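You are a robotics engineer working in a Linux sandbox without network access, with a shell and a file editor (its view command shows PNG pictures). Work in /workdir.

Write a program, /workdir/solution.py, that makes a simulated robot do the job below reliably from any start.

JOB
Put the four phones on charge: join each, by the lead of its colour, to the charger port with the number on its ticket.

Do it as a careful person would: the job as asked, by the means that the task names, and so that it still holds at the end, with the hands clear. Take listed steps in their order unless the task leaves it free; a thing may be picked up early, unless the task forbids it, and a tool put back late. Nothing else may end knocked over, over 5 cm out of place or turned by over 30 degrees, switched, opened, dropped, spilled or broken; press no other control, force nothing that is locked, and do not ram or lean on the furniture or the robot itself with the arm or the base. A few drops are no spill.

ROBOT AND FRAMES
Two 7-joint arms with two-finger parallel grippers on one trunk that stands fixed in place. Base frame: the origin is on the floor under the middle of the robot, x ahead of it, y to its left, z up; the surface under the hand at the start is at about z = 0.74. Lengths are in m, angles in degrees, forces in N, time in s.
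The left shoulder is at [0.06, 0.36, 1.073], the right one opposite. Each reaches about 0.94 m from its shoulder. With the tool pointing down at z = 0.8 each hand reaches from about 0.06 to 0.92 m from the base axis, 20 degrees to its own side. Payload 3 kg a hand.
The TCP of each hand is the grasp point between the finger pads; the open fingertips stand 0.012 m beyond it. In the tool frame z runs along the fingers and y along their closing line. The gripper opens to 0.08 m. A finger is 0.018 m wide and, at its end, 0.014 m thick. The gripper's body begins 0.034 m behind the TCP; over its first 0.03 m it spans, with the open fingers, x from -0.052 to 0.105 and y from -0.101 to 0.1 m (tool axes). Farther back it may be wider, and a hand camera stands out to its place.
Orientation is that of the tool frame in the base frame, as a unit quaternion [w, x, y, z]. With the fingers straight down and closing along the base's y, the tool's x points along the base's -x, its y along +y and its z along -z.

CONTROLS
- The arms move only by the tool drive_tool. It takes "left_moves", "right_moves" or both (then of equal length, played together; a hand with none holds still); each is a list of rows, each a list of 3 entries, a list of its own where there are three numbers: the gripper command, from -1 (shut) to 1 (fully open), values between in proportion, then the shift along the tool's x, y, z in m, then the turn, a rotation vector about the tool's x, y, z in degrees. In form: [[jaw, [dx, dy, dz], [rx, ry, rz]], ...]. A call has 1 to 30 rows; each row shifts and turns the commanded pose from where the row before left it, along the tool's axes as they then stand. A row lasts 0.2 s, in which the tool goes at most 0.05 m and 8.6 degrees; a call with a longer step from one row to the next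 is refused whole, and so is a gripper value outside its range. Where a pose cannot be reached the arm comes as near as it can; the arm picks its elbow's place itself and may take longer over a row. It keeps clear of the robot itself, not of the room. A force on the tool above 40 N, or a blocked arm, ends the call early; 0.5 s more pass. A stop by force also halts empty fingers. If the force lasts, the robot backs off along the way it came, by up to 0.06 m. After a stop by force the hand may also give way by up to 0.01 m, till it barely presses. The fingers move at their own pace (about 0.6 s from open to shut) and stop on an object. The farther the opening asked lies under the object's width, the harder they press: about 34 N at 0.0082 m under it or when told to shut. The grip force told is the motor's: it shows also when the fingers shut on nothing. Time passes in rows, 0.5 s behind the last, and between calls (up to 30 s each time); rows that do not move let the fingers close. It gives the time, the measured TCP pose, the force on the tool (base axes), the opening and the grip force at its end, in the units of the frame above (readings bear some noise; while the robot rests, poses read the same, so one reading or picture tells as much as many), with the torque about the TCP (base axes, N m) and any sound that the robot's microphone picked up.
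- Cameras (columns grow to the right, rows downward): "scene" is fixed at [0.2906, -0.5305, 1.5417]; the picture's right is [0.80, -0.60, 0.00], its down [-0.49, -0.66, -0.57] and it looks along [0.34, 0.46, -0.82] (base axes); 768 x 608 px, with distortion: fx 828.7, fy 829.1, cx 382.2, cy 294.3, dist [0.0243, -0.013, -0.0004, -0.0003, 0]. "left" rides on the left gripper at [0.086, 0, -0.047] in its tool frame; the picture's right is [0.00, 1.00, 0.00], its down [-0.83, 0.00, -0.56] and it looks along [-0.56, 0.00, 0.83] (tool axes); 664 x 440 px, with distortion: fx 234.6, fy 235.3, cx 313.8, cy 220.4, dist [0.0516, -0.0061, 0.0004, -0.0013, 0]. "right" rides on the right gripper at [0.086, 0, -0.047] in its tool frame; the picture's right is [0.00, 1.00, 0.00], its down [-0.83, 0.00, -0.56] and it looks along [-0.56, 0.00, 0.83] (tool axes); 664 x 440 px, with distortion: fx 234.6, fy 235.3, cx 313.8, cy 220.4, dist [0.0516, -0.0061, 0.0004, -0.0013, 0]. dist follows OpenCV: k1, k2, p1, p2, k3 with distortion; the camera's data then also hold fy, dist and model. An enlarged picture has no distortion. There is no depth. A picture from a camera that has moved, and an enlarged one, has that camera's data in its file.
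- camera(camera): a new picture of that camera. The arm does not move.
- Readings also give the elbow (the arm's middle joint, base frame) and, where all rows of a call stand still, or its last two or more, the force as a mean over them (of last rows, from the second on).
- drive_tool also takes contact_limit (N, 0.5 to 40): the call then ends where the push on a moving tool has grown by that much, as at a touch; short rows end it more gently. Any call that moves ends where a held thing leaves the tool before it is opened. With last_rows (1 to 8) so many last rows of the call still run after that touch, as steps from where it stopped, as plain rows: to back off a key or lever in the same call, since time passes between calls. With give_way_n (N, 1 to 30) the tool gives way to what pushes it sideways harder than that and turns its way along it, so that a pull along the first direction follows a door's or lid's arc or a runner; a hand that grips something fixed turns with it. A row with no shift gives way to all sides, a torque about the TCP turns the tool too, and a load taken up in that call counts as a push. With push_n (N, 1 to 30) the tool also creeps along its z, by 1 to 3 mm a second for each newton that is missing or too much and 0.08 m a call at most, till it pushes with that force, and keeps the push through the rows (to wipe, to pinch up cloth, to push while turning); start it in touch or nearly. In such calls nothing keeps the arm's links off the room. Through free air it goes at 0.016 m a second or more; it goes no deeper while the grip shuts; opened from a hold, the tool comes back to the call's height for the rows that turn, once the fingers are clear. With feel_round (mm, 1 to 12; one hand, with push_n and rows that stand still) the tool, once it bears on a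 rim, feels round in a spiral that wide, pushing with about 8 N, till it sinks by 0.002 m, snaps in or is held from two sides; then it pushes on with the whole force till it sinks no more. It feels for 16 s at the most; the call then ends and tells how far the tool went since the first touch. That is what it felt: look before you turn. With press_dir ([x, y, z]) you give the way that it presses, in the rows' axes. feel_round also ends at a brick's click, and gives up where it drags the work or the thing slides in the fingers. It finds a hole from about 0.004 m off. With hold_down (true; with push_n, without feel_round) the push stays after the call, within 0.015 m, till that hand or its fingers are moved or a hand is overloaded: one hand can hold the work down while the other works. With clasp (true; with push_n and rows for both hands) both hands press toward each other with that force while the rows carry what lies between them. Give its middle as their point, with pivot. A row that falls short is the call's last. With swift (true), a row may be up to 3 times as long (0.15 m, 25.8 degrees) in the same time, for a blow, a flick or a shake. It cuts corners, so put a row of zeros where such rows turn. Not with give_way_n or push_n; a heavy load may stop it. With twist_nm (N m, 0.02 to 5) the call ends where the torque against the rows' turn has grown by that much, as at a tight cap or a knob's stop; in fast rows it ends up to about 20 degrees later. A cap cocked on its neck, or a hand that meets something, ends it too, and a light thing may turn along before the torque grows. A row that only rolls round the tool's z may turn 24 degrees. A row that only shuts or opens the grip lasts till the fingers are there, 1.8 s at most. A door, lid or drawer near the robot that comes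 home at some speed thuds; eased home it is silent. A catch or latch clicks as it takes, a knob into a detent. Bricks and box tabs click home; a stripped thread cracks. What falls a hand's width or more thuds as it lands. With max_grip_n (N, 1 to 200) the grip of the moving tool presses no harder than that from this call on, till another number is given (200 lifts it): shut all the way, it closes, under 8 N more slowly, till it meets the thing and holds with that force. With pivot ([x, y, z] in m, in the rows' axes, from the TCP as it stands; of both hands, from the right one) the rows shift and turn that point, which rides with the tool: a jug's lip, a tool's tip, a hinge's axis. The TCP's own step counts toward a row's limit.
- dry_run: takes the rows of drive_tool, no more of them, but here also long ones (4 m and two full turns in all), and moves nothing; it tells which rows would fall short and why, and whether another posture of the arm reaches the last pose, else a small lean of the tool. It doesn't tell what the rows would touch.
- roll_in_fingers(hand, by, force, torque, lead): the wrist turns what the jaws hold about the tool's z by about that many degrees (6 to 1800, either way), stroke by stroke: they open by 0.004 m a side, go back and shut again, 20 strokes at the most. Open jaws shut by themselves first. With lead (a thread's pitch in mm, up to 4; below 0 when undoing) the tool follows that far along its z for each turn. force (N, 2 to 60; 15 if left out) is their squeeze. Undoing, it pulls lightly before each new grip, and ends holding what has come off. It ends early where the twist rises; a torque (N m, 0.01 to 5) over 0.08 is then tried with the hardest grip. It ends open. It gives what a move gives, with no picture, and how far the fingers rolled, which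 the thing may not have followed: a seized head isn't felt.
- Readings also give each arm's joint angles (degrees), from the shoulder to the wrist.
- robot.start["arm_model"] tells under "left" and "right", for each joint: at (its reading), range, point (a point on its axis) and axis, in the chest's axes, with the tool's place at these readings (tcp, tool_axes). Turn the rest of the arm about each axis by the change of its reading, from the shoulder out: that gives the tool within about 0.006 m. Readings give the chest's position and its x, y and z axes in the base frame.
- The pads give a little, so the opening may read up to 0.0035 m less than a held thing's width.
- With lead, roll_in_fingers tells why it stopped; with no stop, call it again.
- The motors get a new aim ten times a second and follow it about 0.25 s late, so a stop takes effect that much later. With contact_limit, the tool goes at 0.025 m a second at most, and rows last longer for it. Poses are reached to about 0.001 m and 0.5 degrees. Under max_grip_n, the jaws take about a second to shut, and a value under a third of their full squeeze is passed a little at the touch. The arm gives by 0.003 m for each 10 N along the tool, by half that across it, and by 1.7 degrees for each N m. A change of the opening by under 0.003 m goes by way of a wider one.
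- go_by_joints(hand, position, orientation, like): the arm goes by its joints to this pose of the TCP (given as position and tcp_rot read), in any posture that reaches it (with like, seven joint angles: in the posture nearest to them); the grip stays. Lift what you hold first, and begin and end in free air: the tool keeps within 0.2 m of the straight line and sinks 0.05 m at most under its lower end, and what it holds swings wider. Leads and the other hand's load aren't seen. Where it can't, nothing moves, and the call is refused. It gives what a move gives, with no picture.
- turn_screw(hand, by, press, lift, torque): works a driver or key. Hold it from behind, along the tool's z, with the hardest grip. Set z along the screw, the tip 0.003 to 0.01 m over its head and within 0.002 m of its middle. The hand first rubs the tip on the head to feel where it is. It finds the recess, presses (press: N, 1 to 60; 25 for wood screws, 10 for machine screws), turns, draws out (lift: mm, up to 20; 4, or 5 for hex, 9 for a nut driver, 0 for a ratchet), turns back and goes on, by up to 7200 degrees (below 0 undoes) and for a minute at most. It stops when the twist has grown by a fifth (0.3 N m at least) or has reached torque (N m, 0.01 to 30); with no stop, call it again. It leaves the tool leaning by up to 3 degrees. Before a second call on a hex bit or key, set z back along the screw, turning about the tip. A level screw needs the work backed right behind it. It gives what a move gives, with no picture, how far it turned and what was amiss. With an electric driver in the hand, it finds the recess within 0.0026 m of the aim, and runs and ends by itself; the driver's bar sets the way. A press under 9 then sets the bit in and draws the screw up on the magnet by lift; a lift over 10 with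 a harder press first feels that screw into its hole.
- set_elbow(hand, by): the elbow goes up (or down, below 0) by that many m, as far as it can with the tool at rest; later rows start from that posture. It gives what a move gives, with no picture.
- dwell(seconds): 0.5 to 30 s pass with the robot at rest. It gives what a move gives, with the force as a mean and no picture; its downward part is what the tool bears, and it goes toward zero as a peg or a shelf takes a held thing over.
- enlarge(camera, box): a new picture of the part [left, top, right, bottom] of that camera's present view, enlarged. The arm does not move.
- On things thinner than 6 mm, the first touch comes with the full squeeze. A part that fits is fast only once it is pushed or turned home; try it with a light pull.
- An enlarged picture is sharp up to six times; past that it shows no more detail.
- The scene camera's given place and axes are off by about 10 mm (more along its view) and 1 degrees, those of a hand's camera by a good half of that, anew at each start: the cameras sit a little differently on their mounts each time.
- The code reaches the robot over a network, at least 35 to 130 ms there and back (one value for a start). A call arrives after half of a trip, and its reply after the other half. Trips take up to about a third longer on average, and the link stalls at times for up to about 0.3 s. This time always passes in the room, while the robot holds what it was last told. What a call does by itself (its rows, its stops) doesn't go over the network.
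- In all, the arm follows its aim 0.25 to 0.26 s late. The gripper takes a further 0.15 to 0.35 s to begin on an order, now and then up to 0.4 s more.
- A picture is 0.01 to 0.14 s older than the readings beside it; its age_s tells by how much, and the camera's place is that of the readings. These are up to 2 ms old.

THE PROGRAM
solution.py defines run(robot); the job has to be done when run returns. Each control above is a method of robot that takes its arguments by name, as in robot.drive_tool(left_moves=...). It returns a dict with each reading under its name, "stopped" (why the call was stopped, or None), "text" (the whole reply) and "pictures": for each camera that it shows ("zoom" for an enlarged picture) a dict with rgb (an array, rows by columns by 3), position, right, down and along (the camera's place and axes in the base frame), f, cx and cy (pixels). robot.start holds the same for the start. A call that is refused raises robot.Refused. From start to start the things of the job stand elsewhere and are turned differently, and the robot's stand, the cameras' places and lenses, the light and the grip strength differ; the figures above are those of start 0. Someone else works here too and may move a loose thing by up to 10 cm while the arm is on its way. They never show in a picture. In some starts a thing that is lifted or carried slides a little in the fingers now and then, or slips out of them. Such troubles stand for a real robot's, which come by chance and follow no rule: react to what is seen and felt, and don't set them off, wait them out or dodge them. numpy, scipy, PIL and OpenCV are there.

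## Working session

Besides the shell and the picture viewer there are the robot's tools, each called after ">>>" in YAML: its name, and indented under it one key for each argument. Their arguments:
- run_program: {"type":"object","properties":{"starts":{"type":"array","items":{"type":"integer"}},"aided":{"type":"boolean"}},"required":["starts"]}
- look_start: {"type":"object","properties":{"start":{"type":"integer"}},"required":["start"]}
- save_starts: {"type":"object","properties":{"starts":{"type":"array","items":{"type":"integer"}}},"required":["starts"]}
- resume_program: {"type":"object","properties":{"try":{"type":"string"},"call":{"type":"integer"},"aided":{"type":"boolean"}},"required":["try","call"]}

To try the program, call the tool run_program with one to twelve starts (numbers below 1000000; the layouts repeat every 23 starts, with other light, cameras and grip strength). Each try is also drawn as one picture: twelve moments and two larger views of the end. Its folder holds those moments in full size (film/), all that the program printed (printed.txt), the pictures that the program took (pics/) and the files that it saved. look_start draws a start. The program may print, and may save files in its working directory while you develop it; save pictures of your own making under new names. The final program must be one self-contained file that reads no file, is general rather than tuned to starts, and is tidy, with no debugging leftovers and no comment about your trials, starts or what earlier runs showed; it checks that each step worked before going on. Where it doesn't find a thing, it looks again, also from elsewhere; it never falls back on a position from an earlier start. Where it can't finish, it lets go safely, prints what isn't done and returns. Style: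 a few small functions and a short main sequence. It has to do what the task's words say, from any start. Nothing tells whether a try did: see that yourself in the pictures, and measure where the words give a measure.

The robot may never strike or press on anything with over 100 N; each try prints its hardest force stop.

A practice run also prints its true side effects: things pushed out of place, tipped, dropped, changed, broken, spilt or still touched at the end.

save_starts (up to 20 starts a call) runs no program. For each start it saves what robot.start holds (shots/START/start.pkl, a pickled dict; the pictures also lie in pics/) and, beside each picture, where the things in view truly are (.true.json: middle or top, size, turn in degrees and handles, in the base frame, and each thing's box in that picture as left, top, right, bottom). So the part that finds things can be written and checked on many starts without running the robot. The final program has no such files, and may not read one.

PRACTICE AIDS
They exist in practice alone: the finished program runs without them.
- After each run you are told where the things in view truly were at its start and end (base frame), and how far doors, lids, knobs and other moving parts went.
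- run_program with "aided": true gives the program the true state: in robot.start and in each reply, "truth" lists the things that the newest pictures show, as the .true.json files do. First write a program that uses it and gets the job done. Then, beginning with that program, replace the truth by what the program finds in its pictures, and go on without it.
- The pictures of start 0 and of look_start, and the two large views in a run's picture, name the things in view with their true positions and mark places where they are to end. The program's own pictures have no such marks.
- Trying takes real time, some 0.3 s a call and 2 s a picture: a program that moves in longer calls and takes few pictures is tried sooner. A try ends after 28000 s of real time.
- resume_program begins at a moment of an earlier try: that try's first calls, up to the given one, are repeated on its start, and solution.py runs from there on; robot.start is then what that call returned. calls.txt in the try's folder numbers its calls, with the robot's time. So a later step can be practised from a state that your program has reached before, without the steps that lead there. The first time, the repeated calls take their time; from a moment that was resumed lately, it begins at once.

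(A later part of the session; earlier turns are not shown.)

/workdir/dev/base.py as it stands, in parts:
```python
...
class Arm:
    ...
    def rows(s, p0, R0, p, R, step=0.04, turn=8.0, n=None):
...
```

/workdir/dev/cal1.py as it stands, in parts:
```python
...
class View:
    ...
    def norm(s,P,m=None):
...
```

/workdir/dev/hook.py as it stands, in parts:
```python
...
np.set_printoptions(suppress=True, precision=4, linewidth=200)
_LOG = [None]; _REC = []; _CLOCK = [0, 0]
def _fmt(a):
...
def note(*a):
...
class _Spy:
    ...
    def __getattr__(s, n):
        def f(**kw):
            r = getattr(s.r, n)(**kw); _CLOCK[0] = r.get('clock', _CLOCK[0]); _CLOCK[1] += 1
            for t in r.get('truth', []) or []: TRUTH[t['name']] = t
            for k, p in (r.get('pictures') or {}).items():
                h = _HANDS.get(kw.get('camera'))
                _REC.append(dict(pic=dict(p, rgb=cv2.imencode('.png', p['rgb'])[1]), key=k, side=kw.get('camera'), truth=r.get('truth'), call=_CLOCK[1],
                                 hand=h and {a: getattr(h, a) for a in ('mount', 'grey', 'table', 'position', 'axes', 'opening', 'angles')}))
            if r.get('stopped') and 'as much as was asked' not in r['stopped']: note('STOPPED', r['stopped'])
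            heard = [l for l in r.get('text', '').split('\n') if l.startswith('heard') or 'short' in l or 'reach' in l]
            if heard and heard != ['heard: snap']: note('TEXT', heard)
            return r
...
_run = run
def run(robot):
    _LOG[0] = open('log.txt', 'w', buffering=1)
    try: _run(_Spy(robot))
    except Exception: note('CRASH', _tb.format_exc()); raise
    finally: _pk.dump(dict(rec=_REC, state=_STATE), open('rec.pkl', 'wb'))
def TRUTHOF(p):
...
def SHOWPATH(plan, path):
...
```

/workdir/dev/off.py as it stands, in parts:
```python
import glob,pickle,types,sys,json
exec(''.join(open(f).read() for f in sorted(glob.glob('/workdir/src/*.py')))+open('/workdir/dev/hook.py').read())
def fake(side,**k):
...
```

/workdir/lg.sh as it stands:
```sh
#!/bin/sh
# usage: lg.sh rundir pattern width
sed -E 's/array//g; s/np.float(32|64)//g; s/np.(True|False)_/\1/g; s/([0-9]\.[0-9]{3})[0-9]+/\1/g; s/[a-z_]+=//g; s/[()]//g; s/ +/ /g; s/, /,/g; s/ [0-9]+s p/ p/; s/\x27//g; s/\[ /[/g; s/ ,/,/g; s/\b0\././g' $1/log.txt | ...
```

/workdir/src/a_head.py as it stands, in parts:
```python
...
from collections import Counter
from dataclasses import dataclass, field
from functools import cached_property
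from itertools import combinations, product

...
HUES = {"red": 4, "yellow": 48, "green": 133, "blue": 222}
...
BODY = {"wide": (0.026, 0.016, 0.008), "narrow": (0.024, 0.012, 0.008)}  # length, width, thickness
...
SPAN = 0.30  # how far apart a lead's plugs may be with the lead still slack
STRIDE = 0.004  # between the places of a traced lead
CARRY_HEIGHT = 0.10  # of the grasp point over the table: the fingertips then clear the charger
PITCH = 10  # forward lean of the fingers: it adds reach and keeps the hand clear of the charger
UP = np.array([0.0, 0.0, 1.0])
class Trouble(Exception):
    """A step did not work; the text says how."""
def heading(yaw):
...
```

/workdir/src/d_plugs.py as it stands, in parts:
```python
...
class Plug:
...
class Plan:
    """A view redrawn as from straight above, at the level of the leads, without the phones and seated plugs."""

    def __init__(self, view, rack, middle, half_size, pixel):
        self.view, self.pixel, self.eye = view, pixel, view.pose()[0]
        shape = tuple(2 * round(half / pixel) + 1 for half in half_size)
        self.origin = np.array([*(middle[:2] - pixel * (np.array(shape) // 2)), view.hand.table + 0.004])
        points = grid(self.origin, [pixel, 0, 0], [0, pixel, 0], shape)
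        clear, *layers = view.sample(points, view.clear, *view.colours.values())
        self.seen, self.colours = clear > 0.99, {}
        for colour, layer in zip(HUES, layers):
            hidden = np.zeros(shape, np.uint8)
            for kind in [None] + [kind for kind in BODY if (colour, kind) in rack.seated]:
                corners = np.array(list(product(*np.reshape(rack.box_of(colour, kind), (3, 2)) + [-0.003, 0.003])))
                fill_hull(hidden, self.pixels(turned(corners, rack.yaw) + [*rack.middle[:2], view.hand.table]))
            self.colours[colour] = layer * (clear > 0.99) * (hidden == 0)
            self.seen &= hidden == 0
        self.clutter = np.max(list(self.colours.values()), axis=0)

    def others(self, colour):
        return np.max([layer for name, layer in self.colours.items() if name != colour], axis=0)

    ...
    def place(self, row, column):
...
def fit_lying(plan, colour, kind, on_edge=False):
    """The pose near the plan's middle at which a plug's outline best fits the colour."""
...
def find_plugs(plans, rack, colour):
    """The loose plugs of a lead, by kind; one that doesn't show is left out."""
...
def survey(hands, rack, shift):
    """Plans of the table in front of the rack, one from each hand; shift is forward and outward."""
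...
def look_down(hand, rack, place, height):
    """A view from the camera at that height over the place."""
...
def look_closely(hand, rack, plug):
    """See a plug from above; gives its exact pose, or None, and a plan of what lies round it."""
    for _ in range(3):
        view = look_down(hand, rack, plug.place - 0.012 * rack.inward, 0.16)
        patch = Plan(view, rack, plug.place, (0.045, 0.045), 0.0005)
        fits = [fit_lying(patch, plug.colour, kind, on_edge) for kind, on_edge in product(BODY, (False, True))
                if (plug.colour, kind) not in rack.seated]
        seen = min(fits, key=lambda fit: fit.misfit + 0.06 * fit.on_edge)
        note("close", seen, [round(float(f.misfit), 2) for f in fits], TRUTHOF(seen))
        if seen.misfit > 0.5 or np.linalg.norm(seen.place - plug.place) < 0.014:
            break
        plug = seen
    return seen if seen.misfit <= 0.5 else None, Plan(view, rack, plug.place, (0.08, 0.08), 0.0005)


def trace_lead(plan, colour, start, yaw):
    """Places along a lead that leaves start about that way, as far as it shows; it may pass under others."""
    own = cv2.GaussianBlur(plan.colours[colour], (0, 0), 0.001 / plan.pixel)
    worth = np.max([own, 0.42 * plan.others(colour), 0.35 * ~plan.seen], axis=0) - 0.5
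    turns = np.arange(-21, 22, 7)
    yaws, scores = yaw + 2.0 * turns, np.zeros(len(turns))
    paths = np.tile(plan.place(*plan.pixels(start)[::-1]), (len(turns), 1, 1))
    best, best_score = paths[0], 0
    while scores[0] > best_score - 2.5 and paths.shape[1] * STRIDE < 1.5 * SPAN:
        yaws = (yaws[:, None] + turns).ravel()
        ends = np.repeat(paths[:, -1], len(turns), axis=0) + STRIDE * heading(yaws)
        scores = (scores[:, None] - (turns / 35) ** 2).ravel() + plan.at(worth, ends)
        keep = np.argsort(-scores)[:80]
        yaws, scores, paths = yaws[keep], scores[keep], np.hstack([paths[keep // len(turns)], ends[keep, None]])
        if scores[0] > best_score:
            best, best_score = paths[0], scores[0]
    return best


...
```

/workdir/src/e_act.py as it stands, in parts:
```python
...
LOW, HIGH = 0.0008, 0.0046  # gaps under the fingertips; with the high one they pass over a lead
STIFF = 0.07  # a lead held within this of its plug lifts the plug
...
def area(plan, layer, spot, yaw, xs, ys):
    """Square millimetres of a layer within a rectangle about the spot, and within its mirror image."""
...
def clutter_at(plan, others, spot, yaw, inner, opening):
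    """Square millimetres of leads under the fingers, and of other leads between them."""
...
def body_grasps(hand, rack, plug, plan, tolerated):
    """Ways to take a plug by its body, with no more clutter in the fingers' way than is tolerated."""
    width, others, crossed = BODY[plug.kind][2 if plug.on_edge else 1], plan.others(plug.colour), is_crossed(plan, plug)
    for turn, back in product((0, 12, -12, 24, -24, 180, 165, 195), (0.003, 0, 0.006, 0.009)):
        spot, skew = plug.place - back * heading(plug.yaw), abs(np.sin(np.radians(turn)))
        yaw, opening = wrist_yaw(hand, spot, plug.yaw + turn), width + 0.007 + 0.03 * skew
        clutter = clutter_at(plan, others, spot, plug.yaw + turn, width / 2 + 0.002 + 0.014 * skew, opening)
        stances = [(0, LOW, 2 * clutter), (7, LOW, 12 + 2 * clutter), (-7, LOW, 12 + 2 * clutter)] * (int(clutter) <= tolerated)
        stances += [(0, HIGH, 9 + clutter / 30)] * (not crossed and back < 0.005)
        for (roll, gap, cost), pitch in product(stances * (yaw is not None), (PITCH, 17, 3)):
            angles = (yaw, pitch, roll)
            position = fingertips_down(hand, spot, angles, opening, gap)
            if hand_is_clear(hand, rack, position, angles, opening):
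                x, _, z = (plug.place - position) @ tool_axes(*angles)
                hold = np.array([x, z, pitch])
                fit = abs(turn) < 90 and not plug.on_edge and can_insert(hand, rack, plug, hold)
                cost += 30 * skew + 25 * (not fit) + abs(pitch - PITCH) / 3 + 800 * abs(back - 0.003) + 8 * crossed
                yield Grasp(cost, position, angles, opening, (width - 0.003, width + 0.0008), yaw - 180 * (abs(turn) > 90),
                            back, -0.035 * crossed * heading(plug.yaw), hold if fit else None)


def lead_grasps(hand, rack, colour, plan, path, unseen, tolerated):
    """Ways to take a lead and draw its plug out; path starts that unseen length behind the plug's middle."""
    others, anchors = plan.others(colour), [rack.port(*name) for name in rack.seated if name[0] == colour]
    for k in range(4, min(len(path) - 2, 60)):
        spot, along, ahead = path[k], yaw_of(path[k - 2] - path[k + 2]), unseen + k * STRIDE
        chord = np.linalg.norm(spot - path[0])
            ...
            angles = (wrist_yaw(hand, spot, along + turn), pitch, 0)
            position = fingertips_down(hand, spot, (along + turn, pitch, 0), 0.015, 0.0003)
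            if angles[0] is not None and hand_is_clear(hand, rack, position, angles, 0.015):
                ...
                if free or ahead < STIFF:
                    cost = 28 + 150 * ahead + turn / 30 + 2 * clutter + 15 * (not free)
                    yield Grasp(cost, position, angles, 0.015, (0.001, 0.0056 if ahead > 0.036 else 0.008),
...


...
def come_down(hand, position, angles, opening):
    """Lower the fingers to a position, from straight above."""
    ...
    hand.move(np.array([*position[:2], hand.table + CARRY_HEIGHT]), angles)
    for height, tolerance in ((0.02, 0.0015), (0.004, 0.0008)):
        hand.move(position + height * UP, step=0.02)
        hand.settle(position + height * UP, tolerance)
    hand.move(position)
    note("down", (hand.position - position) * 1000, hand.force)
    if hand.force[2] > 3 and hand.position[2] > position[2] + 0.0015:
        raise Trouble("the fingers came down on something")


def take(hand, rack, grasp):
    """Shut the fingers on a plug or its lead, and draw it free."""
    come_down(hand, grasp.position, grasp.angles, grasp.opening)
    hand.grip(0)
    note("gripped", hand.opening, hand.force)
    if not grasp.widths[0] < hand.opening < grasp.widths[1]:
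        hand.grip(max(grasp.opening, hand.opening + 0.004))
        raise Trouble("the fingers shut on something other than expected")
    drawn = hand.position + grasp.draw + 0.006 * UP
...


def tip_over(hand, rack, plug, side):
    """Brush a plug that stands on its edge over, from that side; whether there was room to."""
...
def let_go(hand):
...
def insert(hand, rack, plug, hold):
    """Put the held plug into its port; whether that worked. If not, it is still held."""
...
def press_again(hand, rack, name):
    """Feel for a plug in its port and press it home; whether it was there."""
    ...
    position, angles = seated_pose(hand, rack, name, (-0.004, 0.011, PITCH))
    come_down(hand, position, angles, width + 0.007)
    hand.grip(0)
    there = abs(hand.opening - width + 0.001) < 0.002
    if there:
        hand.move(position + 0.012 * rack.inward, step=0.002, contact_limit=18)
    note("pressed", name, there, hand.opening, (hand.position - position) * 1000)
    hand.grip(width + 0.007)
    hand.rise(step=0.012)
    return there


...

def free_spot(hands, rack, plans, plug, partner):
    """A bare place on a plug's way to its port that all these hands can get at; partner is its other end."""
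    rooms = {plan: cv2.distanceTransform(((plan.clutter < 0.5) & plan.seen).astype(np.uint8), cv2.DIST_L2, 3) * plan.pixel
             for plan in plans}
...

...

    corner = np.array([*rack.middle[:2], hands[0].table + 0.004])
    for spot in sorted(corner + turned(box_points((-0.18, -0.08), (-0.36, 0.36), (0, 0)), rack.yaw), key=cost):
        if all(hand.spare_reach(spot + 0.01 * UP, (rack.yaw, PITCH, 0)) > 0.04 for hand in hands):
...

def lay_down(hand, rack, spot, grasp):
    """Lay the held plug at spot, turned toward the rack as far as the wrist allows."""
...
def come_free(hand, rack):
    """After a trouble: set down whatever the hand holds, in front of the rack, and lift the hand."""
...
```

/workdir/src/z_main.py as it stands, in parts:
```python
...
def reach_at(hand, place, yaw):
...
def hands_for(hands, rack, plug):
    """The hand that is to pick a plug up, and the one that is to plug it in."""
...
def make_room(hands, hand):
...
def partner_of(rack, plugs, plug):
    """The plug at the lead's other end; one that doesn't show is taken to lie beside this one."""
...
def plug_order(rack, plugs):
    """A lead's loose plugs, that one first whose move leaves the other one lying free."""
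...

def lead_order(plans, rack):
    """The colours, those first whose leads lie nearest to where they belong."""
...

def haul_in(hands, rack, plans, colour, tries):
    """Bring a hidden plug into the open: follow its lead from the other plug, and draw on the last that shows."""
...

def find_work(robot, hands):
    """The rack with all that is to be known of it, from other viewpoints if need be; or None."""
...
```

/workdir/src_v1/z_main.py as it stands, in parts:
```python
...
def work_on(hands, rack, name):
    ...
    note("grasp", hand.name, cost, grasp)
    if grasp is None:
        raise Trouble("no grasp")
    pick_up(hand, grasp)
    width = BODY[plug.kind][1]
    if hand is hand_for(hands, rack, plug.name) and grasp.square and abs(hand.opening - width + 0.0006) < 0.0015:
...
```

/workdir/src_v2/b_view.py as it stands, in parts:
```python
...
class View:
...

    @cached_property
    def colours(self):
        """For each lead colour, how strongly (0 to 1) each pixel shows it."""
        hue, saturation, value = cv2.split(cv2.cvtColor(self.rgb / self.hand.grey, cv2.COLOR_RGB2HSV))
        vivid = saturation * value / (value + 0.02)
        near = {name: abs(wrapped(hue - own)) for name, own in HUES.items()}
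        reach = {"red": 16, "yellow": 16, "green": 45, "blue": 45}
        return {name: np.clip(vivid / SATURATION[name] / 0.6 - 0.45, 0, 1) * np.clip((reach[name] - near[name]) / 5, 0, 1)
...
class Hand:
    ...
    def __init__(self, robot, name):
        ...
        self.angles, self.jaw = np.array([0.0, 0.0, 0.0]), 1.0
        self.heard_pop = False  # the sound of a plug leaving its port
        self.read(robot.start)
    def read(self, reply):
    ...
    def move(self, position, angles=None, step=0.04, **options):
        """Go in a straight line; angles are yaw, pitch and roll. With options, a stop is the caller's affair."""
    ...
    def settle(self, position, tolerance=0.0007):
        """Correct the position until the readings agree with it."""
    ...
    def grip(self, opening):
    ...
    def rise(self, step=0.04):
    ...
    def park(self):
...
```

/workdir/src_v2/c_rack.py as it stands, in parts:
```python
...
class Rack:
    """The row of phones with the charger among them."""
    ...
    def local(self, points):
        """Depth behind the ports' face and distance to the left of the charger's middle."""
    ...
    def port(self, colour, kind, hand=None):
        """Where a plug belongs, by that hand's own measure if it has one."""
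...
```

```bash
cd /workdir && python - <<'EOF'
def sub(p,pairs):
    s=open(p).read()
    for a,b in pairs:
        assert s.count(a)==1,(p,a,s.count(a))
        s=s.replace(a,b)
    open(p,'w').write(s)
sub('src/a_head.py',[('CARRY_HEIGHT = 0.10 ','CARRY_HEIGHT = 0.105 '),('from dataclasses import dataclass, field','from dataclasses import dataclass, field, replace'),('import combinations, product','import combinations, permutations, product')])
sub('src/b_view.py',[('''        self.heard_pop = False''','''        self.tried = []  # where it has tried to grasp
        self.heard_pop = False''')])
sub('src/d_plugs.py',[
('''def __init__(self, view, rack, middle, half_size, pixel):''','''def __init__(self, view, rack, middle, half_size, pixel, level=0.004):'''),
('view.hand.table + 0.004])','view.hand.table + level])'),
('''    def others(self, colour):''','''    @cached_property
    def bulky(self):
        """Where something broader than a lead lies."""
        disc = cv2.getStructuringElement(cv2.MORPH_ELLIPSE, (2 * round(0.0036 / self.pixel) + 1,) * 2)
        return cv2.morphologyEx(self.clutter, cv2.MORPH_OPEN, disc)

    def others(self, colour):'''),
('plug.place - 0.012 * rack.inward, 0.16)','plug.place - 0.012 * rack.inward, 0.175)'),
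('''def trace_lead(''','''def looks_seated(hand, rack, name):
    """Whether a plug, seen from above, sits square and right home in its port."""
    home = rack.port(*name, hand) - BODY[name[1]][0] / 2 * rack.inward
    view = look_down(hand, rack, home - 0.02 * rack.inward, 0.18)
    seen = fit_lying(Plan(view, replace(rack, seated=set()), home, (0.033, 0.033), 0.0004, home[2] - hand.table), *name)
    depth, left = np.subtract(rack.local(seen.place), rack.local(home))
    note("seated?", name, depth * 1000, left * 1000, seen.yaw - rack.yaw, seen.misfit, TRUTHOF(seen))
    return seen.misfit < 0.35 and abs(seen.yaw - rack.yaw) < 4 and depth > -0.0011 and abs(left) < 0.002


def trace_lead('''),
])
sub('src/e_act.py',[
('''        clutter = clutter_at(plan, others, spot, plug.yaw + turn, width / 2 + 0.002 + 0.014 * skew, opening)
''','''        inner = width / 2 + 0.002 + 0.014 * skew
        clutter = clutter_at(plan, others, spot, plug.yaw + turn, inner, opening)
        bulk = area(plan, plan.bulky, spot, plug.yaw + turn, (-0.01, 0.01), (inner, opening / 2 + 0.015))
'''),
('(not crossed and back < 0.005)','(not crossed and back < 0.005 and int(bulk) <= tolerated)'),
('0.015, 0.0003)','0.015, LOW)'),
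('cost = 28 + 150 * ahead','cost = 42 + 150 * ahead'),
('''    for height, tolerance in ((0.02, 0.0015), (0.004, 0.0008)):
        hand.move(position + height * UP, step=0.02)
        hand.settle(position + height * UP, tolerance)
    hand.move(position)
    note("down", (hand.position - position) * 1000, hand.force)
    if hand.force[2] > 3 and hand.position[2] > position[2] + 0.0015:
        raise Trouble("the fingers came down on something")
''','''    for height, tolerance in ((0.03, 0.002), (0.011, 0.0008)):
        hand.move(position + height * UP, step=0.02)
        hand.settle(position + height * UP, tolerance)
    reply = hand.move(position, step=0.003, contact_limit=5)
    note("down", (hand.position - position) * 1000, hand.force, bool(reply["stopped"]))
    if (reply["stopped"] or hand.force[2] > 3) and hand.position[2] > position[2] + 0.0018:
        raise Trouble("the fingers came down on something")
    if hand.force[2] > 2.5:
        hand.move(hand.position + 0.0003 * hand.force[2] * UP)
'''),
('''    come_down(hand, grasp.position, grasp.angles, grasp.opening)
''','''    hand.tried.append(grasp.position)
    come_down(hand, grasp.position, grasp.angles, grasp.opening)
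'''),
('''        hand.grip(max(grasp.opening, hand.opening + 0.004))
''','''        hand.move(hand.position + 0.002 * UP)
        hand.grip(max(grasp.opening, hand.opening + 0.004))
'''),
('''    come_down(hand, position, angles, width + 0.007)
    hand.grip(0)
    there = abs(hand.opening - width + 0.001) < 0.002
''','''    come_down(hand, position, angles, 0.025 if name[1] == "wide" else 0.04)
    hand.grip(0)
    there = hand.opening > width - 0.003
'''),
('''    hand.grip(width + 0.007)
    hand.rise(step=0.012)
    return there''','''    hand.grip(max(width, hand.opening) + 0.007)
    hand.rise(step=0.012)
    return there'''),
('''def free_spot(hands, rack, plans, plug, partner):
    """A bare place on a plug's way to its port that all these hands can get at; partner is its other end."""
''','''def free_spot(hands, rack, plans, plug, partner, lefts):
    """A bare place, within that stretch along the rack and on a plug's way to its port, that these hands reach."""
'''),
('(-0.18, -0.08), (-0.36, 0.36), (0, 0)','(-0.18, -0.08), sorted(lefts), (0, 0)'),
])
s=open('src/z_main.py').read()
a=s.index('def lead_order'); b=s.index('def haul_in')
s=s[:a]+'''def way_out(rack, plugs, colour):
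    """How far to the left these plugs have to go so that the lead of that colour won't come to lie on them."""
    right, left = sorted(rack.local(rack.port(colour, kind))[1] for kind in BODY)
    lefts = [rack.local(plug.place)[1] for plug in plugs.values()]
    if not lefts:
        return 0.0
    if np.mean(lefts) > (right + left) / 2:
        return max(0.0, left + BERTH - min(lefts))
    return min(0.0, right - BERTH - max(lefts))


def lead_order(rack, plugs):
    """The order of colours in which the fewest plugs are in the way of a lead, or under its path."""
    now = {colour: np.mean([rack.local(plug.place)[1] for plug in found.values()] or 0.0) for colour, found in plugs.items()}
    goal = {colour: np.mean([rack.local(rack.port(colour, kind))[1] for kind in BODY]) for colour in plugs}

    def cost(first, later):
        crosses = (now[first] - now[later]) * (goal[first] - now[later]) < 0
        return abs(way_out(rack, plugs[later], first)) + 0.3 * crosses

    return min(permutations(plugs), key=lambda order: sum(cost(*pair) for pair in combinations(order, 2)))


def in_the_way(rack, plugs, colour):
    """A plug to be moved aside before that lead is laid, and the stretch along the rack for it; or None."""
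    for other, found in plugs.items():
        way = way_out(rack, found, colour)
        if other != colour and len(found) == 2 and way:
            side = np.sign(way)
            inner, outer = sorted(found.values(), key=lambda plug: side * rack.local(plug.place)[1])
            edge = rack.local(inner.place)[1] + way + 0.01 * side
            if side * (rack.local(outer.place)[1] - edge) < 0.04:
                return outer, edge + side * np.array([0.055, 0.085])
            return inner, edge + side * np.array([0.0, 0.03])
    return None


def choose(hand, grasps):
    """The best grasp; one near to an earlier try counts as worse."""
    for grasp in grasps:
        grasp.cost += 16 * sum(np.linalg.norm(grasp.position - place) < 0.009 for place in hand.tried)
    return min(grasps, key=lambda grasp: grasp.cost, default=None)


def grasp_for(hand, rack, plug, plan, tries):
    """How to take a plug: by its body, or by its lead if that is better; without a plan, by its lead."""
    tolerated = 2 + 4 * max(0, tries - 3)
    grasp = plan and choose(hand, list(body_grasps(hand, rack, plug, plan, tolerated)))
    if grasp and grasp.cost < 46:
        return grasp
    depth, left = rack.local(plug.place - 0.04 * heading(plug.yaw))
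    below = rack.middle + np.clip(depth - 0.04, -0.17, -0.09) * rack.inward + left * rack.left
    plan = Plan(look_down(hand, rack, below, 0.19), rack, below + 0.04 * rack.inward, (0.16, 0.22), 0.0008)
    path = trace_lead(plan, plug.colour, plug.place - 0.012 * heading(plug.yaw), plug.yaw + 180)
    SHOWPATH(plan, path)
    other = choose(hand, list(lead_grasps(hand, rack, plug.colour, plan, path, 0.012, tolerated)))
    return min(filter(None, (grasp, other)), key=lambda grasp: grasp.cost, default=None)


def haul_in(hands, rack, plans, colour, tries):
    """Bring a hidden plug into the open: follow its lead from the other plug, and draw on the last that shows."""
    starts = [rack.port(*name) - 0.04 * rack.inward for name in rack.seated if name[0] == colour]
    if not starts or tries < 2:
        raise Trouble(f"no loose {colour} plug is to be seen")
    path, plan = max(((trace_lead(plan, colour, starts[0], rack.yaw + 180)[::-1], plan) for plan in plans),
                     key=lambda trace: len(trace[0]))
    SHOWPATH(plan, path)
    hand = max(hands, key=lambda hand: reach_at(hand, path[0], rack.yaw))
    grasp = choose(hand, list(lead_grasps(hand, rack, colour, plan, path, STIFF, 2 * tries)))
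    note("haul", hand.name, grasp)
    make_room(hands, hand)
    take(hand, rack, grasp)
    let_go(hand)


def advance(hands, rack, plans, plugs, sought, tries, aside=None):
    """Bring a plug a step on: into its port, to where it can be taken better, or to the stretch given as aside."""
    hand, taker = hands_for(hands, rack, sought)
    make_room(hands, hand)
    plug, plan = look_closely(hand, rack, sought)
    if plug is None and tries < 2:
        raise Trouble(f"the {sought.kind} {sought.colour} plug is not where it was")
    if plug and plug.on_edge and tries % 3 < 2 and tip_over(hand, rack, plug, (-1) ** tries):
        return
    plug, plan = plug or sought, plug and plan
    grasp = grasp_for(hand, rack, plug, plan, tries)
    if grasp: note("grasp", hand.name, plug.name, round(grasp.cost), np.round(grasp.angles), "z", (grasp.position[2] - hand.table) * 1000, "ahead", grasp.ahead * 1000, "draw", np.round(grasp.draw[:2] * 1000), grasp.hold is not None)
    take(hand, rack, grasp)
    if grasp.ahead >= STIFF:
        return let_go(hand)
    hand.rise(step=0.015)
    if aside is None and grasp.hold is not None and insert(hand, rack, plug, grasp.hold):
        return
    takers, lefts = ([hand, taker], (-0.38, 0.38)) if aside is None else ([hand], aside)
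    spot = free_spot(takers, rack, plans, plug, partner_of(rack, plugs, plug), lefts)
    note("lay", np.round(np.array(rack.local(spot)) * 1000))
    lay_down(hand, rack, spot, grasp)


def check_seated(hands, rack):
    """Look at each plug in its port, press home those that may not be, and strike off any that is gone."""
    for hand in hands:
        hand.heard_pop = False
    for name in sorted(rack.seated, key=lambda name: rack.port(*name)[1]):
        hand = max(hands, key=lambda hand: reach_at(hand, rack.port(*name), rack.yaw))
        make_room(hands, hand)
        if not looks_seated(hand, rack, name):
            rack.seated.remove(name)
            if press_again(hand, rack, name):
                rack.seated.add(name)


def retreat(robot, hands, rack):
    """Let go of whatever is held, and take both hands away from the rack."""
    for hand in sorted(hands, key=lambda hand: hand.position[2]):
        for _ in range(2):
            try:
                if rack:
                    come_free(hand, rack)
                hand.park()
                break
            except (Trouble, robot.Refused) as trouble:
                note("TROUBLE in retreat", trouble)
                hand.jaw = min(1.0, (hand.opening + 0.007) / 0.04 - 1)


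def connect_leads(robot, hands, rack):
    """Work on the leads until all plugs are in their ports, or nothing helps any more."""
    shifts = [(0, 0), (-0.04, 0.05), (0.03, -0.08), (-0.08, -0.03), (0.02, 0.12)]
    order, colour, tries, cleared = None, None, Counter(), Counter()
    for _ in range(70):
        try:
            if len(rack.seated) == 8 or any(hand.heard_pop for hand in hands):
                check_seated(hands, rack)
            todo = [colour for colour in HUES if any((colour, kind) not in rack.seated for kind in BODY)]
            if all(tries[colour] >= 16 for colour in todo):
                return
            plans = survey(hands, rack, shifts[max(0, tries[colour] - 2) % len(shifts)])
            plugs = {colour: find_plugs(plans, rack, colour) for colour in todo}
            order = order or lead_order(rack, plugs)
            colour = min(todo, key=lambda colour: (tries[colour] // 8, order.index(colour)))
            obstacle = in_the_way(rack, plugs, colour) if cleared[colour] < 4 else None
            show = obstacle[0].colour if obstacle else colour
            note("== survey", colour, tries[colour], show if obstacle else "", [(p.kind, np.round(np.array(rack.local(p.place)) * 1000), round(p.yaw), round(float(p.misfit), 2)) for p in plugs[show].values()])
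            if obstacle:
                cleared[colour] += 1
                advance(hands, rack, plans, plugs[obstacle[0].colour], obstacle[0], 0, obstacle[1])
            elif plugs[colour]:
                count, loose = len(rack.seated), plug_order(rack, plugs[colour])
                advance(hands, rack, plans, plugs[colour], loose[tries[colour] // 6 % len(loose)], tries[colour])
                tries[colour] = 0 if len(rack.seated) > count else tries[colour] + 1
            else:
                haul_in(hands, rack, plans, colour, tries[colour])
                tries[colour] += 1
        except (Trouble, robot.Refused) as trouble:
            note("TROUBLE", trouble)
            tries[colour] += 1
            retreat(robot, hands, rack)


'''+s[s.index('def find_work'):]
open('src/z_main.py','w').write(s)
sub('src/e_act.py',[('''    hand.tried.append(grasp.position)
''','''    if grasp is None:
        raise Trouble("the fingers can't get at the plug or its lead")
    hand.tried.append(grasp.position)
''')])
sub('src/a_head.py',[('STRIDE =','BERTH = 0.048  # how far to the side of its ports a lead may come to lie, with room for a finger\nSTRIDE =')])
sub('dev/hook.py',[('''            if r.get('stopped') and''','''            if n == 'drive_tool':
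                s_ = 'left' if 'left_moves' in kw else 'right'; rows = kw[s_ + '_moves']
                _TR[0].write(f"{_CLOCK[1]} {s_} n{len(rows)} jaw {rows[0][0]:.2f} d {np.round(np.sum([w[1] for w in rows], 0) * 1000, 1)} lim {kw.get('contact_limit')} -> {r[s_ + '_position']} F {r[s_ + '_force']} w {r[s_ + '_grip_width']} {(r['stopped'] or '')[:70]}\\n")
            if r.get('stopped') and'''),
('''_LOG = [None];''','''_LOG = [None]; _TR = [None];'''),
('''    try: _run(''','''    _TR[0] = open('trace.txt', 'w', buffering=1)
    try: _run(''')])
EOF
cat > dev/t22.py <<'EOF'
exec(open('dev/off.py').read())
import subprocess,re
for line in subprocess.run('python dev/t6.py',shell=True,capture_output=True,text=True).stdout.splitlines():
    n=line.split()[0]; plugs={}
    rack=Rack(np.array([.76,0,.786]),0,{c:np.array([.76,y,.786]) for c,y in dict(red=.2475,yellow=.143,blue=-.143,green=-.2475).items()},dict(red=1,yellow=2,blue=0,green=3))
    for c,body in re.findall(r'([BRGY]) ([-\d, ]+)',line.split('c=')[1][5:]):
        v=list(map(int,re.findall(r'-?\d+',body))); col=dict(B='blue',R='red',G='green',Y='yellow')[c]
        plugs[col]={k:Plug(col,k,np.array([.76+v[i]/1000,v[i+1]/1000,.744]),v[i+2]) for k,i in (('wide',0),('narrow',3))}
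    plugs={c:plugs[c] for c in HUES}
    order=lead_order(rack,plugs); out=[]
    for c in order:
        for _ in range(4):
            o=in_the_way(rack,plugs,c)
            if not o: break
            out.append(f'{o[0].colour[0]}{o[0].kind[0]}>{o[1][0]*1000:.0f}'); o[0].place[1]=o[1][0]
        out.append(c[0].upper()+plug_order(rack,plugs[c])[0].kind[0]); plugs.pop(c)
    print(n,' '.join(out))
EOF
python dev/t22.py; sh mk.sh
```

```text
0 bw>360 bn>306 Rw yn>-360 yw>-306 Gn Yw Bn
1 bw>360 bn>306 Rn yn>-360 yw>-306 Gn Yw Bn
2 Gn bw>360 bn>306 Rn Yw Bn
3 bw>360 bn>306 Rn Gn Yw Bn
4 bw>360 bn>306 Rn Gn Yw Bn
5 Rn yn>-360 yw>-306 Gn Yw Bn
6 bw>360 bn>306 Rn yn>-360 yw>-306 Gn Yw Bn
7 bw>360 bn>306 Rn yn>-360 yw>-306 Gn Yw Bn
8 bw>360 bn>306 Rn Gn Yw Bn
9 Rw yn>-360 yw>-306 Gn Yw Bn
10 bw>360 bn>306 Rn yn>-360 yw>-306 Gw Yw Bn
11 bw>360 bn>306 Rn Gn Yw Bn
12 bw>360 bn>306 Rn Gn Yw Bn
13 yn>-360 yw>-306 Gn bw>360 bn>306 Rn Yw Bn
14 Gn Rw Yw Bn
15 bw>360 bn>306 Rn Gn Yw Bn
16 bw>360 bn>306 Rn Gn Yw Bn
17 Gn bw>360 bn>306 Rw Yw Bn
18 Rw yn>-360 yw>-306 Gn Yw Bn
19 Rn yn>-360 yw>-306 Gn Yw Bn
20 Gn bw>360 bn>306 Rn Yw Bn
21 bw>360 bn>306 Rw yn>-360 yw>-306 Gw Yw Bn
22 bw>360 bn>306 Rn Gn Yw Bn
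```

>>> run_program:
  starts: [0,1,3,5,10,20]
  aided: true

```text
start 0: the program ran to its end; ended at 615 s after 409 calls; force stops 0; side effects: none; picture: runs/015_start0/film.png
truly, at the start (base frame, m): red charging lead middle [0.616, 0.138, 0.742]; wide red plug middle [0.699, 0.113, 0.744], turned -126.0 degrees; narrow red plug middle [0.665, 0.067, 0.744], turned -126.0 degrees; yellow charging lead middle [0.597, -0.253, 0.743]; wide yellow plug middle [0.691, -0.257, 0.745], turned -111.0 degrees; narrow yellow plug middle [0.656, -0.311, 0.744], turned -113.0 degrees; blue charging lead middle [0.56, 0.287, 0.741]; wide blue plug middle [0.647, 0.289, 0.744], turned -107.0 degrees; narrow blue plug middle [0.63, 0.236, 0.744], turned -107.0 degrees; green charging lead middle [0.594, -0.161, 0.743]; wide green plug middle [0.632, -0.088, 0.744], turned -53.0 degrees; narrow green plug middle [0.688, -0.13, 0.744], turned -56.0 degrees
truly, at the end (base frame, m): red charging lead middle [0.695, 0.115, 0.768]; wide red plug middle [0.747, -0.023, 0.786], turned -90.0 degrees; narrow red plug middle [0.747, 0.207, 0.786], turned -90.0 degrees; yellow charging lead middle [0.685, -0.025, 0.772]; wide yellow plug middle [0.747, -0.058, 0.786], turned -90.0 degrees; narrow yellow plug middle [0.747, 0.103, 0.786], turned -90.0 degrees; blue charging lead middle [0.661, -0.076, 0.759]; wide blue plug middle [0.747, 0.013, 0.786], turned -90.0 degrees; narrow blue plug middle [0.747, -0.183, 0.786], turned -90.0 degrees; green charging lead middle [0.674, -0.175, 0.762]; wide green plug middle [0.747, -0.094, 0.786], turned -90.0 degrees; narrow green plug middle [0.747, -0.287, 0.786], turned -90.0 degrees

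start 1: the program ran to its end; ended at 1139 s after 756 calls; force stops 0; side effects: none; picture: runs/015_start1/film.png
truly, at the start (base frame, m): red charging lead middle [0.616, -0.012, 0.743]; wide red plug middle [0.697, 0.021, 0.744], turned -87.0 degrees; narrow red plug middle [0.699, -0.035, 0.744], turned -87.0 degrees; yellow charging lead middle [0.561, -0.364, 0.741]; wide yellow plug middle [0.648, -0.359, 0.744], turned -107.0 degrees; narrow yellow plug middle [0.632, -0.413, 0.744], turned -106.0 degrees; blue charging lead middle [0.589, 0.124, 0.743]; wide blue plug middle [0.667, 0.164, 0.744], turned -83.0 degrees; narrow blue plug middle [0.673, 0.108, 0.745], turned -83.0 degrees; green charging lead middle [0.574, -0.212, 0.743]; wide green plug middle [0.665, -0.179, 0.744], turned -86.0 degrees; narrow green plug middle [0.653, -0.249, 0.744], turned -95.0 degrees
truly, at the end (base frame, m): red charging lead middle [0.679, -0.069, 0.767]; wide red plug middle [0.747, -0.072, 0.786], turned -90.0 degrees; narrow red plug middle [0.691, 0.001, 0.75], turned -20.0 degrees; yellow charging lead middle [0.699, -0.06, 0.775]; wide yellow plug middle [0.747, -0.108, 0.786], turned -90.0 degrees; narrow yellow plug middle [0.747, 0.053, 0.786], turned -90.0 degrees; blue charging lead middle [0.67, -0.109, 0.759]; wide blue plug middle [0.747, -0.036, 0.786], turned -90.0 degrees; narrow blue plug middle [0.747, -0.233, 0.786], turned -90.0 degrees; green charging lead middle [0.662, -0.244, 0.756]; wide green plug middle [0.747, -0.144, 0.786], turned -90.0 degrees; narrow green plug middle [0.747, -0.337, 0.785], turned -91.0 degrees
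Not done: the narrow red plug is not in its port.

start 3: the program ran to its end; ended at 1165 s after 813 calls; force stops 0; side effects: none; picture: runs/015_start3/film.png
truly, at the start (base frame, m): red charging lead middle [0.601, 0.048, 0.742]; wide red plug middle [0.684, 0.023, 0.744], turned -126.0 degrees; narrow red plug middle [0.651, -0.022, 0.744], turned -126.0 degrees; yellow charging lead middle [0.703, -0.457, 0.742]; wide yellow plug middle [0.759, -0.391, 0.744], turned -59.0 degrees; narrow yellow plug middle [0.788, -0.438, 0.744], turned -59.0 degrees; blue charging lead middle [0.632, 0.269, 0.742]; wide blue plug middle [0.717, 0.283, 0.744], turned -99.0 degrees; narrow blue plug middle [0.708, 0.228, 0.744], turned -99.0 degrees; green charging lead middle [0.619, -0.15, 0.742]; wide green plug middle [0.689, -0.099, 0.744], turned -72.0 degrees; narrow green plug middle [0.706, -0.152, 0.744], turned -72.0 degrees
truly, at the end (base frame, m): red charging lead middle [0.703, 0.065, 0.779]; wide red plug middle [0.747, -0.022, 0.786], turned -90.0 degrees; narrow red plug middle [0.747, 0.207, 0.786], turned -90.0 degrees; yellow charging lead middle [0.656, 0.015, 0.762]; wide yellow plug middle [0.747, -0.058, 0.786], turned -90.0 degrees; narrow yellow plug middle [0.746, 0.102, 0.784], turned 91.0 degrees; blue charging lead middle [0.545, 0.069, 0.616]; wide blue plug middle [0.551, 0.071, 0.411], turned 12.0 degrees; narrow blue plug middle [0.633, 0.067, 0.748], turned -29.0 degrees; green charging lead middle [0.658, -0.162, 0.762]; wide green plug middle [0.747, -0.094, 0.786], turned -90.0 degrees; narrow green plug middle [0.747, -0.287, 0.786], turned -90.0 degrees
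Not done: the narrow blue plug is not in its port.
Not done: the wide blue plug is not in its port.

start 5: the program ran to its end; ended at 626 s after 445 calls; force stops 0; side effects: none; picture: runs/015_start5/film.png
truly, at the start (base frame, m): red charging lead middle [0.584, 0.021, 0.742]; wide red plug middle [0.671, 0.027, 0.744], turned -105.0 degrees; narrow red plug middle [0.656, -0.027, 0.744], turned -105.0 degrees; yellow charging lead middle [0.656, -0.312, 0.742]; wide yellow plug middle [0.73, -0.267, 0.744], turned -77.0 degrees; narrow yellow plug middle [0.742, -0.322, 0.744], turned -77.0 degrees; blue charging lead middle [0.718, 0.36, 0.742]; wide blue plug middle [0.802, 0.339, 0.744], turned -123.0 degrees; narrow blue plug middle [0.772, 0.292, 0.744], turned -123.0 degrees; green charging lead middle [0.618, -0.126, 0.742]; wide green plug middle [0.701, -0.086, 0.744], turned -108.0 degrees; narrow green plug middle [0.683, -0.139, 0.744], turned -108.0 degrees
truly, at the end (base frame, m): red charging lead middle [0.671, 0.053, 0.764]; wide red plug middle [0.747, -0.023, 0.786], turned 90.0 degrees; narrow red plug middle [0.747, 0.206, 0.785], turned -90.0 degrees; yellow charging lead middle [0.7, -0.009, 0.778]; wide yellow plug middle [0.747, -0.058, 0.786], turned -90.0 degrees; narrow yellow plug middle [0.747, 0.102, 0.786], turned -90.0 degrees; blue charging lead middle [0.662, -0.076, 0.758]; wide blue plug middle [0.747, 0.013, 0.786], turned -90.0 degrees; narrow blue plug middle [0.747, -0.183, 0.786], turned -90.0 degrees; green charging lead middle [0.666, -0.215, 0.757]; wide green plug middle [0.747, -0.094, 0.786], turned -89.0 degrees; narrow green plug middle [0.747, -0.287, 0.786], turned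 -90.0 degrees

start 10: the program ran to its end; ended at 1011 s after 647 calls; force stops 0; side effects: none; picture: runs/015_start10/film.png
truly, at the start (base frame, m): red charging lead middle [0.584, 0.087, 0.742]; wide red plug middle [0.67, 0.072, 0.744], turned -119.0 degrees; narrow red plug middle [0.643, 0.023, 0.744], turned -119.0 degrees; yellow charging lead middle [0.595, -0.285, 0.743]; wide yellow plug middle [0.689, -0.29, 0.748], turned -108.0 degrees; narrow yellow plug middle [0.658, -0.334, 0.744], turned -109.0 degrees; blue charging lead middle [0.556, 0.175, 0.742]; wide blue plug middle [0.614, 0.237, 0.744], turned -60.0 degrees; narrow blue plug middle [0.642, 0.194, 0.744], turned -62.0 degrees; green charging lead middle [0.664, -0.22, 0.742]; wide green plug middle [0.744, -0.185, 0.744], turned -85.0 degrees; narrow green plug middle [0.748, -0.241, 0.744], turned -85.0 degrees
truly, at the end (base frame, m): red charging lead middle [0.656, 0.135, 0.755]; wide red plug middle [0.67, 0.075, 0.744], turned -124.0 degrees; narrow red plug middle [0.747, 0.206, 0.786], turned -90.0 degrees; yellow charging lead middle [0.695, -0.009, 0.771]; wide yellow plug middle [0.747, -0.058, 0.786], turned -90.0 degrees; narrow yellow plug middle [0.747, 0.103, 0.786], turned -90.0 degrees; blue charging lead middle [0.66, -0.076, 0.759]; wide blue plug middle [0.747, 0.013, 0.786], turned -90.0 degrees; narrow blue plug middle [0.747, -0.183, 0.786], turned -90.0 degrees; green charging lead middle [0.663, -0.194, 0.756]; wide green plug middle [0.747, -0.094, 0.786], turned -90.0 degrees; narrow green plug middle [0.747, -0.287, 0.786], turned -90.0 degrees
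Not done: the wide red plug is not in its port.

start 20: the program ran to its end; ended at 860 s after 570 calls; force stops 0; side effects: none; picture: runs/015_start20/film.png
truly, at the start (base frame, m): red charging lead middle [0.646, 0.03, 0.745]; wide red plug middle [0.725, 0.11, 0.744], turned -58.0 degrees; narrow red plug middle [0.749, 0.063, 0.744], turned -57.0 degrees; yellow charging lead middle [0.691, -0.377, 0.742]; wide yellow plug middle [0.777, -0.391, 0.744], turned -118.0 degrees; narrow yellow plug middle [0.751, -0.44, 0.744], turned -118.0 degrees; blue charging lead middle [0.537, 0.207, 0.737]; wide blue plug middle [0.591, 0.275, 0.744], turned -57.0 degrees; narrow blue plug middle [0.621, 0.228, 0.744], turned -57.0 degrees; green charging lead middle [0.634, -0.023, 0.742]; wide green plug middle [0.711, 0.017, 0.744], turned -82.0 degrees; narrow green plug middle [0.719, -0.039, 0.744], turned -82.0 degrees
truly, at the end (base frame, m): red charging lead middle [0.651, 0.07, 0.772]; wide red plug middle [0.747, -0.022, 0.786], turned 90.0 degrees; narrow red plug middle [0.747, 0.206, 0.786], turned -90.0 degrees; yellow charging lead middle [0.704, -0.008, 0.775]; wide yellow plug middle [0.747, -0.058, 0.786], turned -90.0 degrees; narrow yellow plug middle [0.747, 0.103, 0.785], turned -90.0 degrees; blue charging lead middle [0.66, -0.078, 0.76]; wide blue plug middle [0.747, 0.013, 0.786], turned -90.0 degrees; narrow blue plug middle [0.747, -0.183, 0.786], turned -90.0 degrees; green charging lead middle [0.656, -0.166, 0.748]; wide green plug middle [0.711, -0.004, 0.744], turned -12.0 degrees; narrow green plug middle [0.746, -0.287, 0.785], turned -91.0 degrees
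Not done: the wide green plug is not in its port.
```

```bash
cd /workdir; cat > sm.sh <<'EOF'
#!/bin/sh
# short story of a run: sm.sh rundir [fromcall] [tocall]
./lg.sh $1 "survey|TROUBLE|TEXT|STOP|push.*False|END|grasp|lay|pressed|haul|CRASH" 170 | awk -F'[[ ]' -v a=${2:-0} -v b=${3:-9999} '$2>=a && $2<=b' | sed -E 's/== survey/==/; s/ z [0-9.]+//; s/ ahead 3 / /; s/draw \[-?\. -?\.\] //; s/\.([] ,])/\1/g; s/narrow/n/g; s/wide/w/g; s/the fingers //; s/grasp (.)[a-z]* /\1 /' | awk '/==/{printf "\n%s", $0; next}{sub(/^\[[0-9]+ p[0-9]+\] /,""); printf " | %s", $0}' | cut -c1-230; echo
EOF
chmod +x sm.sh; ./sm.sh runs/015_start10 | head -22; ./sm.sh runs/015_start20 | head -16
```

```text
[64 p20] == red 0 blue [w,[-145,277],30,.13,n,[-117,235],28,.13] | l blue,w 0 [30 10 ] True | lay [-120 360]
[85 p23] == red 0 blue [w,[-119,362],2,.12,n,[-118,247],-20,.15] | l blue,n 25 [-19 10 ] False | lay [-120 305]
[106 p26] == red 0 [w,[-90,112],-30,.13,n,[-116,63],-30,.13] | l red,n 0 [-28 10 ] True
[131 p30] == red 0 [w,[-90,115],-36,.12] | r red,w 2 [-36 10 ] True | TROUBLE came down on something
[148 p33] == red 1 [w,[-90,115],-36,.12] | r red,w 18 [-36 10 ] ahead 0 True | TROUBLE came down on something
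[165 p36] == red 2 [w,[-90,116],-36,.13] | r red,w 34 [-36 10 ] ahead 0 True | TROUBLE came down on something
[183 p39] == red 3 [w,[-90,116],-32,.13] | TEXT [right hand out of reach,approached as far as the arm can: row 8 row 8: joint 1 at its end 1 is at the shoulder; short by .028 m and 1.0 degrees] | TROUBLE the right arm did not get 
[193 p41] == red 4 [w,[-90,116],-33,.12] | TEXT [right hand out of reach,approached as far as the arm can: row 4 row 4: joint 1 at its end 1 is at the shoulder; short by .004 m and .0 degrees] | TROUBLE the right arm did not get w
[203 p43] == red 5 [w,[-89,115],-34,.13] | TEXT [right hand out of reach,approached as far as the arm can: row 7 row 7: joint 1 at its end 1 is at the shoulder; short by .028 m and 1.0 degrees] | TROUBLE the right arm did not get 
[213 p45] == red 6 [w,[-90,116],-33,.18] | TEXT [right hand out of reach,approached as far as the arm can: row 10 row 10: joint 1 at its end 1 is at the shoulder; short by .036 m and 1.0 degrees] | TROUBLE the right arm did not ge
[223 p47] == red 7 [w,[-89,115],-34,.13] | TEXT [right hand out of reach,approached as far as the arm can: row 7 row 7: joint 1 at its end 1 is at the shoulder; short by .036 m and 1.0 degrees] | TROUBLE the right arm did not get 
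[233 p49] == green 0 yellow [w,[-68,-250],-18,.17,n,[-101,-295],-20,.19] | r yellow,n 12 [-18 17 ] True | lay [-120 -360]
[255 p52] == green 0 yellow [w,[-67,-253],22,.14,n,[-116,-361],-2,.15] | r yellow,w 0 [24 10 ] True | lay [-120 -305]
[276 p55] == green 0 [w,[-15,-145],3,.16,n,[-8,-200],4,.18] | r green,w 2 [4 17 ] True | push [-14.074 -.054 .762] [7.126 .945 .062] False [-5 .3 2 ] | lay [-90 -60]
[310 p60] == green 1 [w,[-90,-61],0,.16,n,[-6,-188],-46,.18] | r green,n 48 [-15 20 ] ahead 40 draw [-46 39] False | lay [-80 -220]
[336 p64] == green 2 [w,[-87,-66],27,.16,n,[-79,-233],-26,.18] | r green,n 0 [-26 10 ] True
[364 p68] == green 0 [w,[-86,-72],52,.15] | r green,w 2 [53 17 ] True
[388 p72] == yellow 0 [w,[-118,-305],-4,.14,n,[-116,-359],-9,.15] | r yellow,w 0 [-3 10 ] True
[413 p76] == yellow 0 [n,[-124,-288],-93,.17] | r yellow,n 21 [-80 17 7] True | TEXT [right hand out of reach,approached as far as the arm can: row 17 row 17: joint 1,7 at its end 1 is at the shoulder; short by .004 m and 4.0 degr
[427 p79] == yellow 1 [n,[-125,-287],-90,.18] | r yellow,n 30 [87 17 ] ahead 0 False | lay [-170 -60]
[448 p82] == yellow 2 [n,[-167,-61],-3,.19] | l yellow,n 0 [-4 10 ] True

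[64 p20] == green 0 [w,[-49,56],9,.33,n,[-39,1],8,.18] | r green,n 2 [9 17 ] True
[89 p24] == green 0 [w,[-47,45],68,.28] | TROUBLE cant get at the plug or its lead
[104 p28] == green 1 [w,[-47,45],68,.28] | TROUBLE cant get at the plug or its lead
[119 p32] == green 2 [w,[-47,45],68,.27] | TROUBLE cant get at the plug or its lead
[134 p36] == green 3 [w,[-47,46],70,.34] | TROUBLE cant get at the plug or its lead
[149 p40] == green 4 [w,[-46,45],72,.28] | TROUBLE cant get at the plug or its lead
[164 p44] == green 5 [w,[-47,45],66,.47] | TROUBLE cant get at the plug or its lead
[179 p48] == green 6 [w,[-46,44],68,.45] | TROUBLE cant get at the plug or its lead
[194 p52] == green 7 [w,[-47,45],68,.27] | TROUBLE cant get at the plug or its lead
[209 p56] == red 0 blue [w,[-169,314],33,.13,n,[-138,268],33,.17] | l blue,w 0 [33 10 ] True | lay [-120 360]
[232 p59] == red 0 blue [w,[-117,360],3,.14,n,[-138,277],-3,.17] | l blue,n 25 [-3 10 ] False | lay [-120 315]
[253 p62] == red 0 [w,[-34,151],33,.13,n,[-9,103],34,.16] | l red,n 72 [-39 10 ] ahead 196 draw [-125 -100] False
[275 p66] == red 1 [w,[-155,52],45,.14,n,[-125,-5],36,.13] | l red,n 11 [36 10 ] True
[302 p70] == red 0 [w,[-152,88],-24,.13] | r red,w 0 [-24 10 ] True
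[328 p74] == yellow 0 [w,[18,-350],-27,.17,n,[-8,-400],-28,.17] | r yellow,w 14 [-27 3 7] True
```

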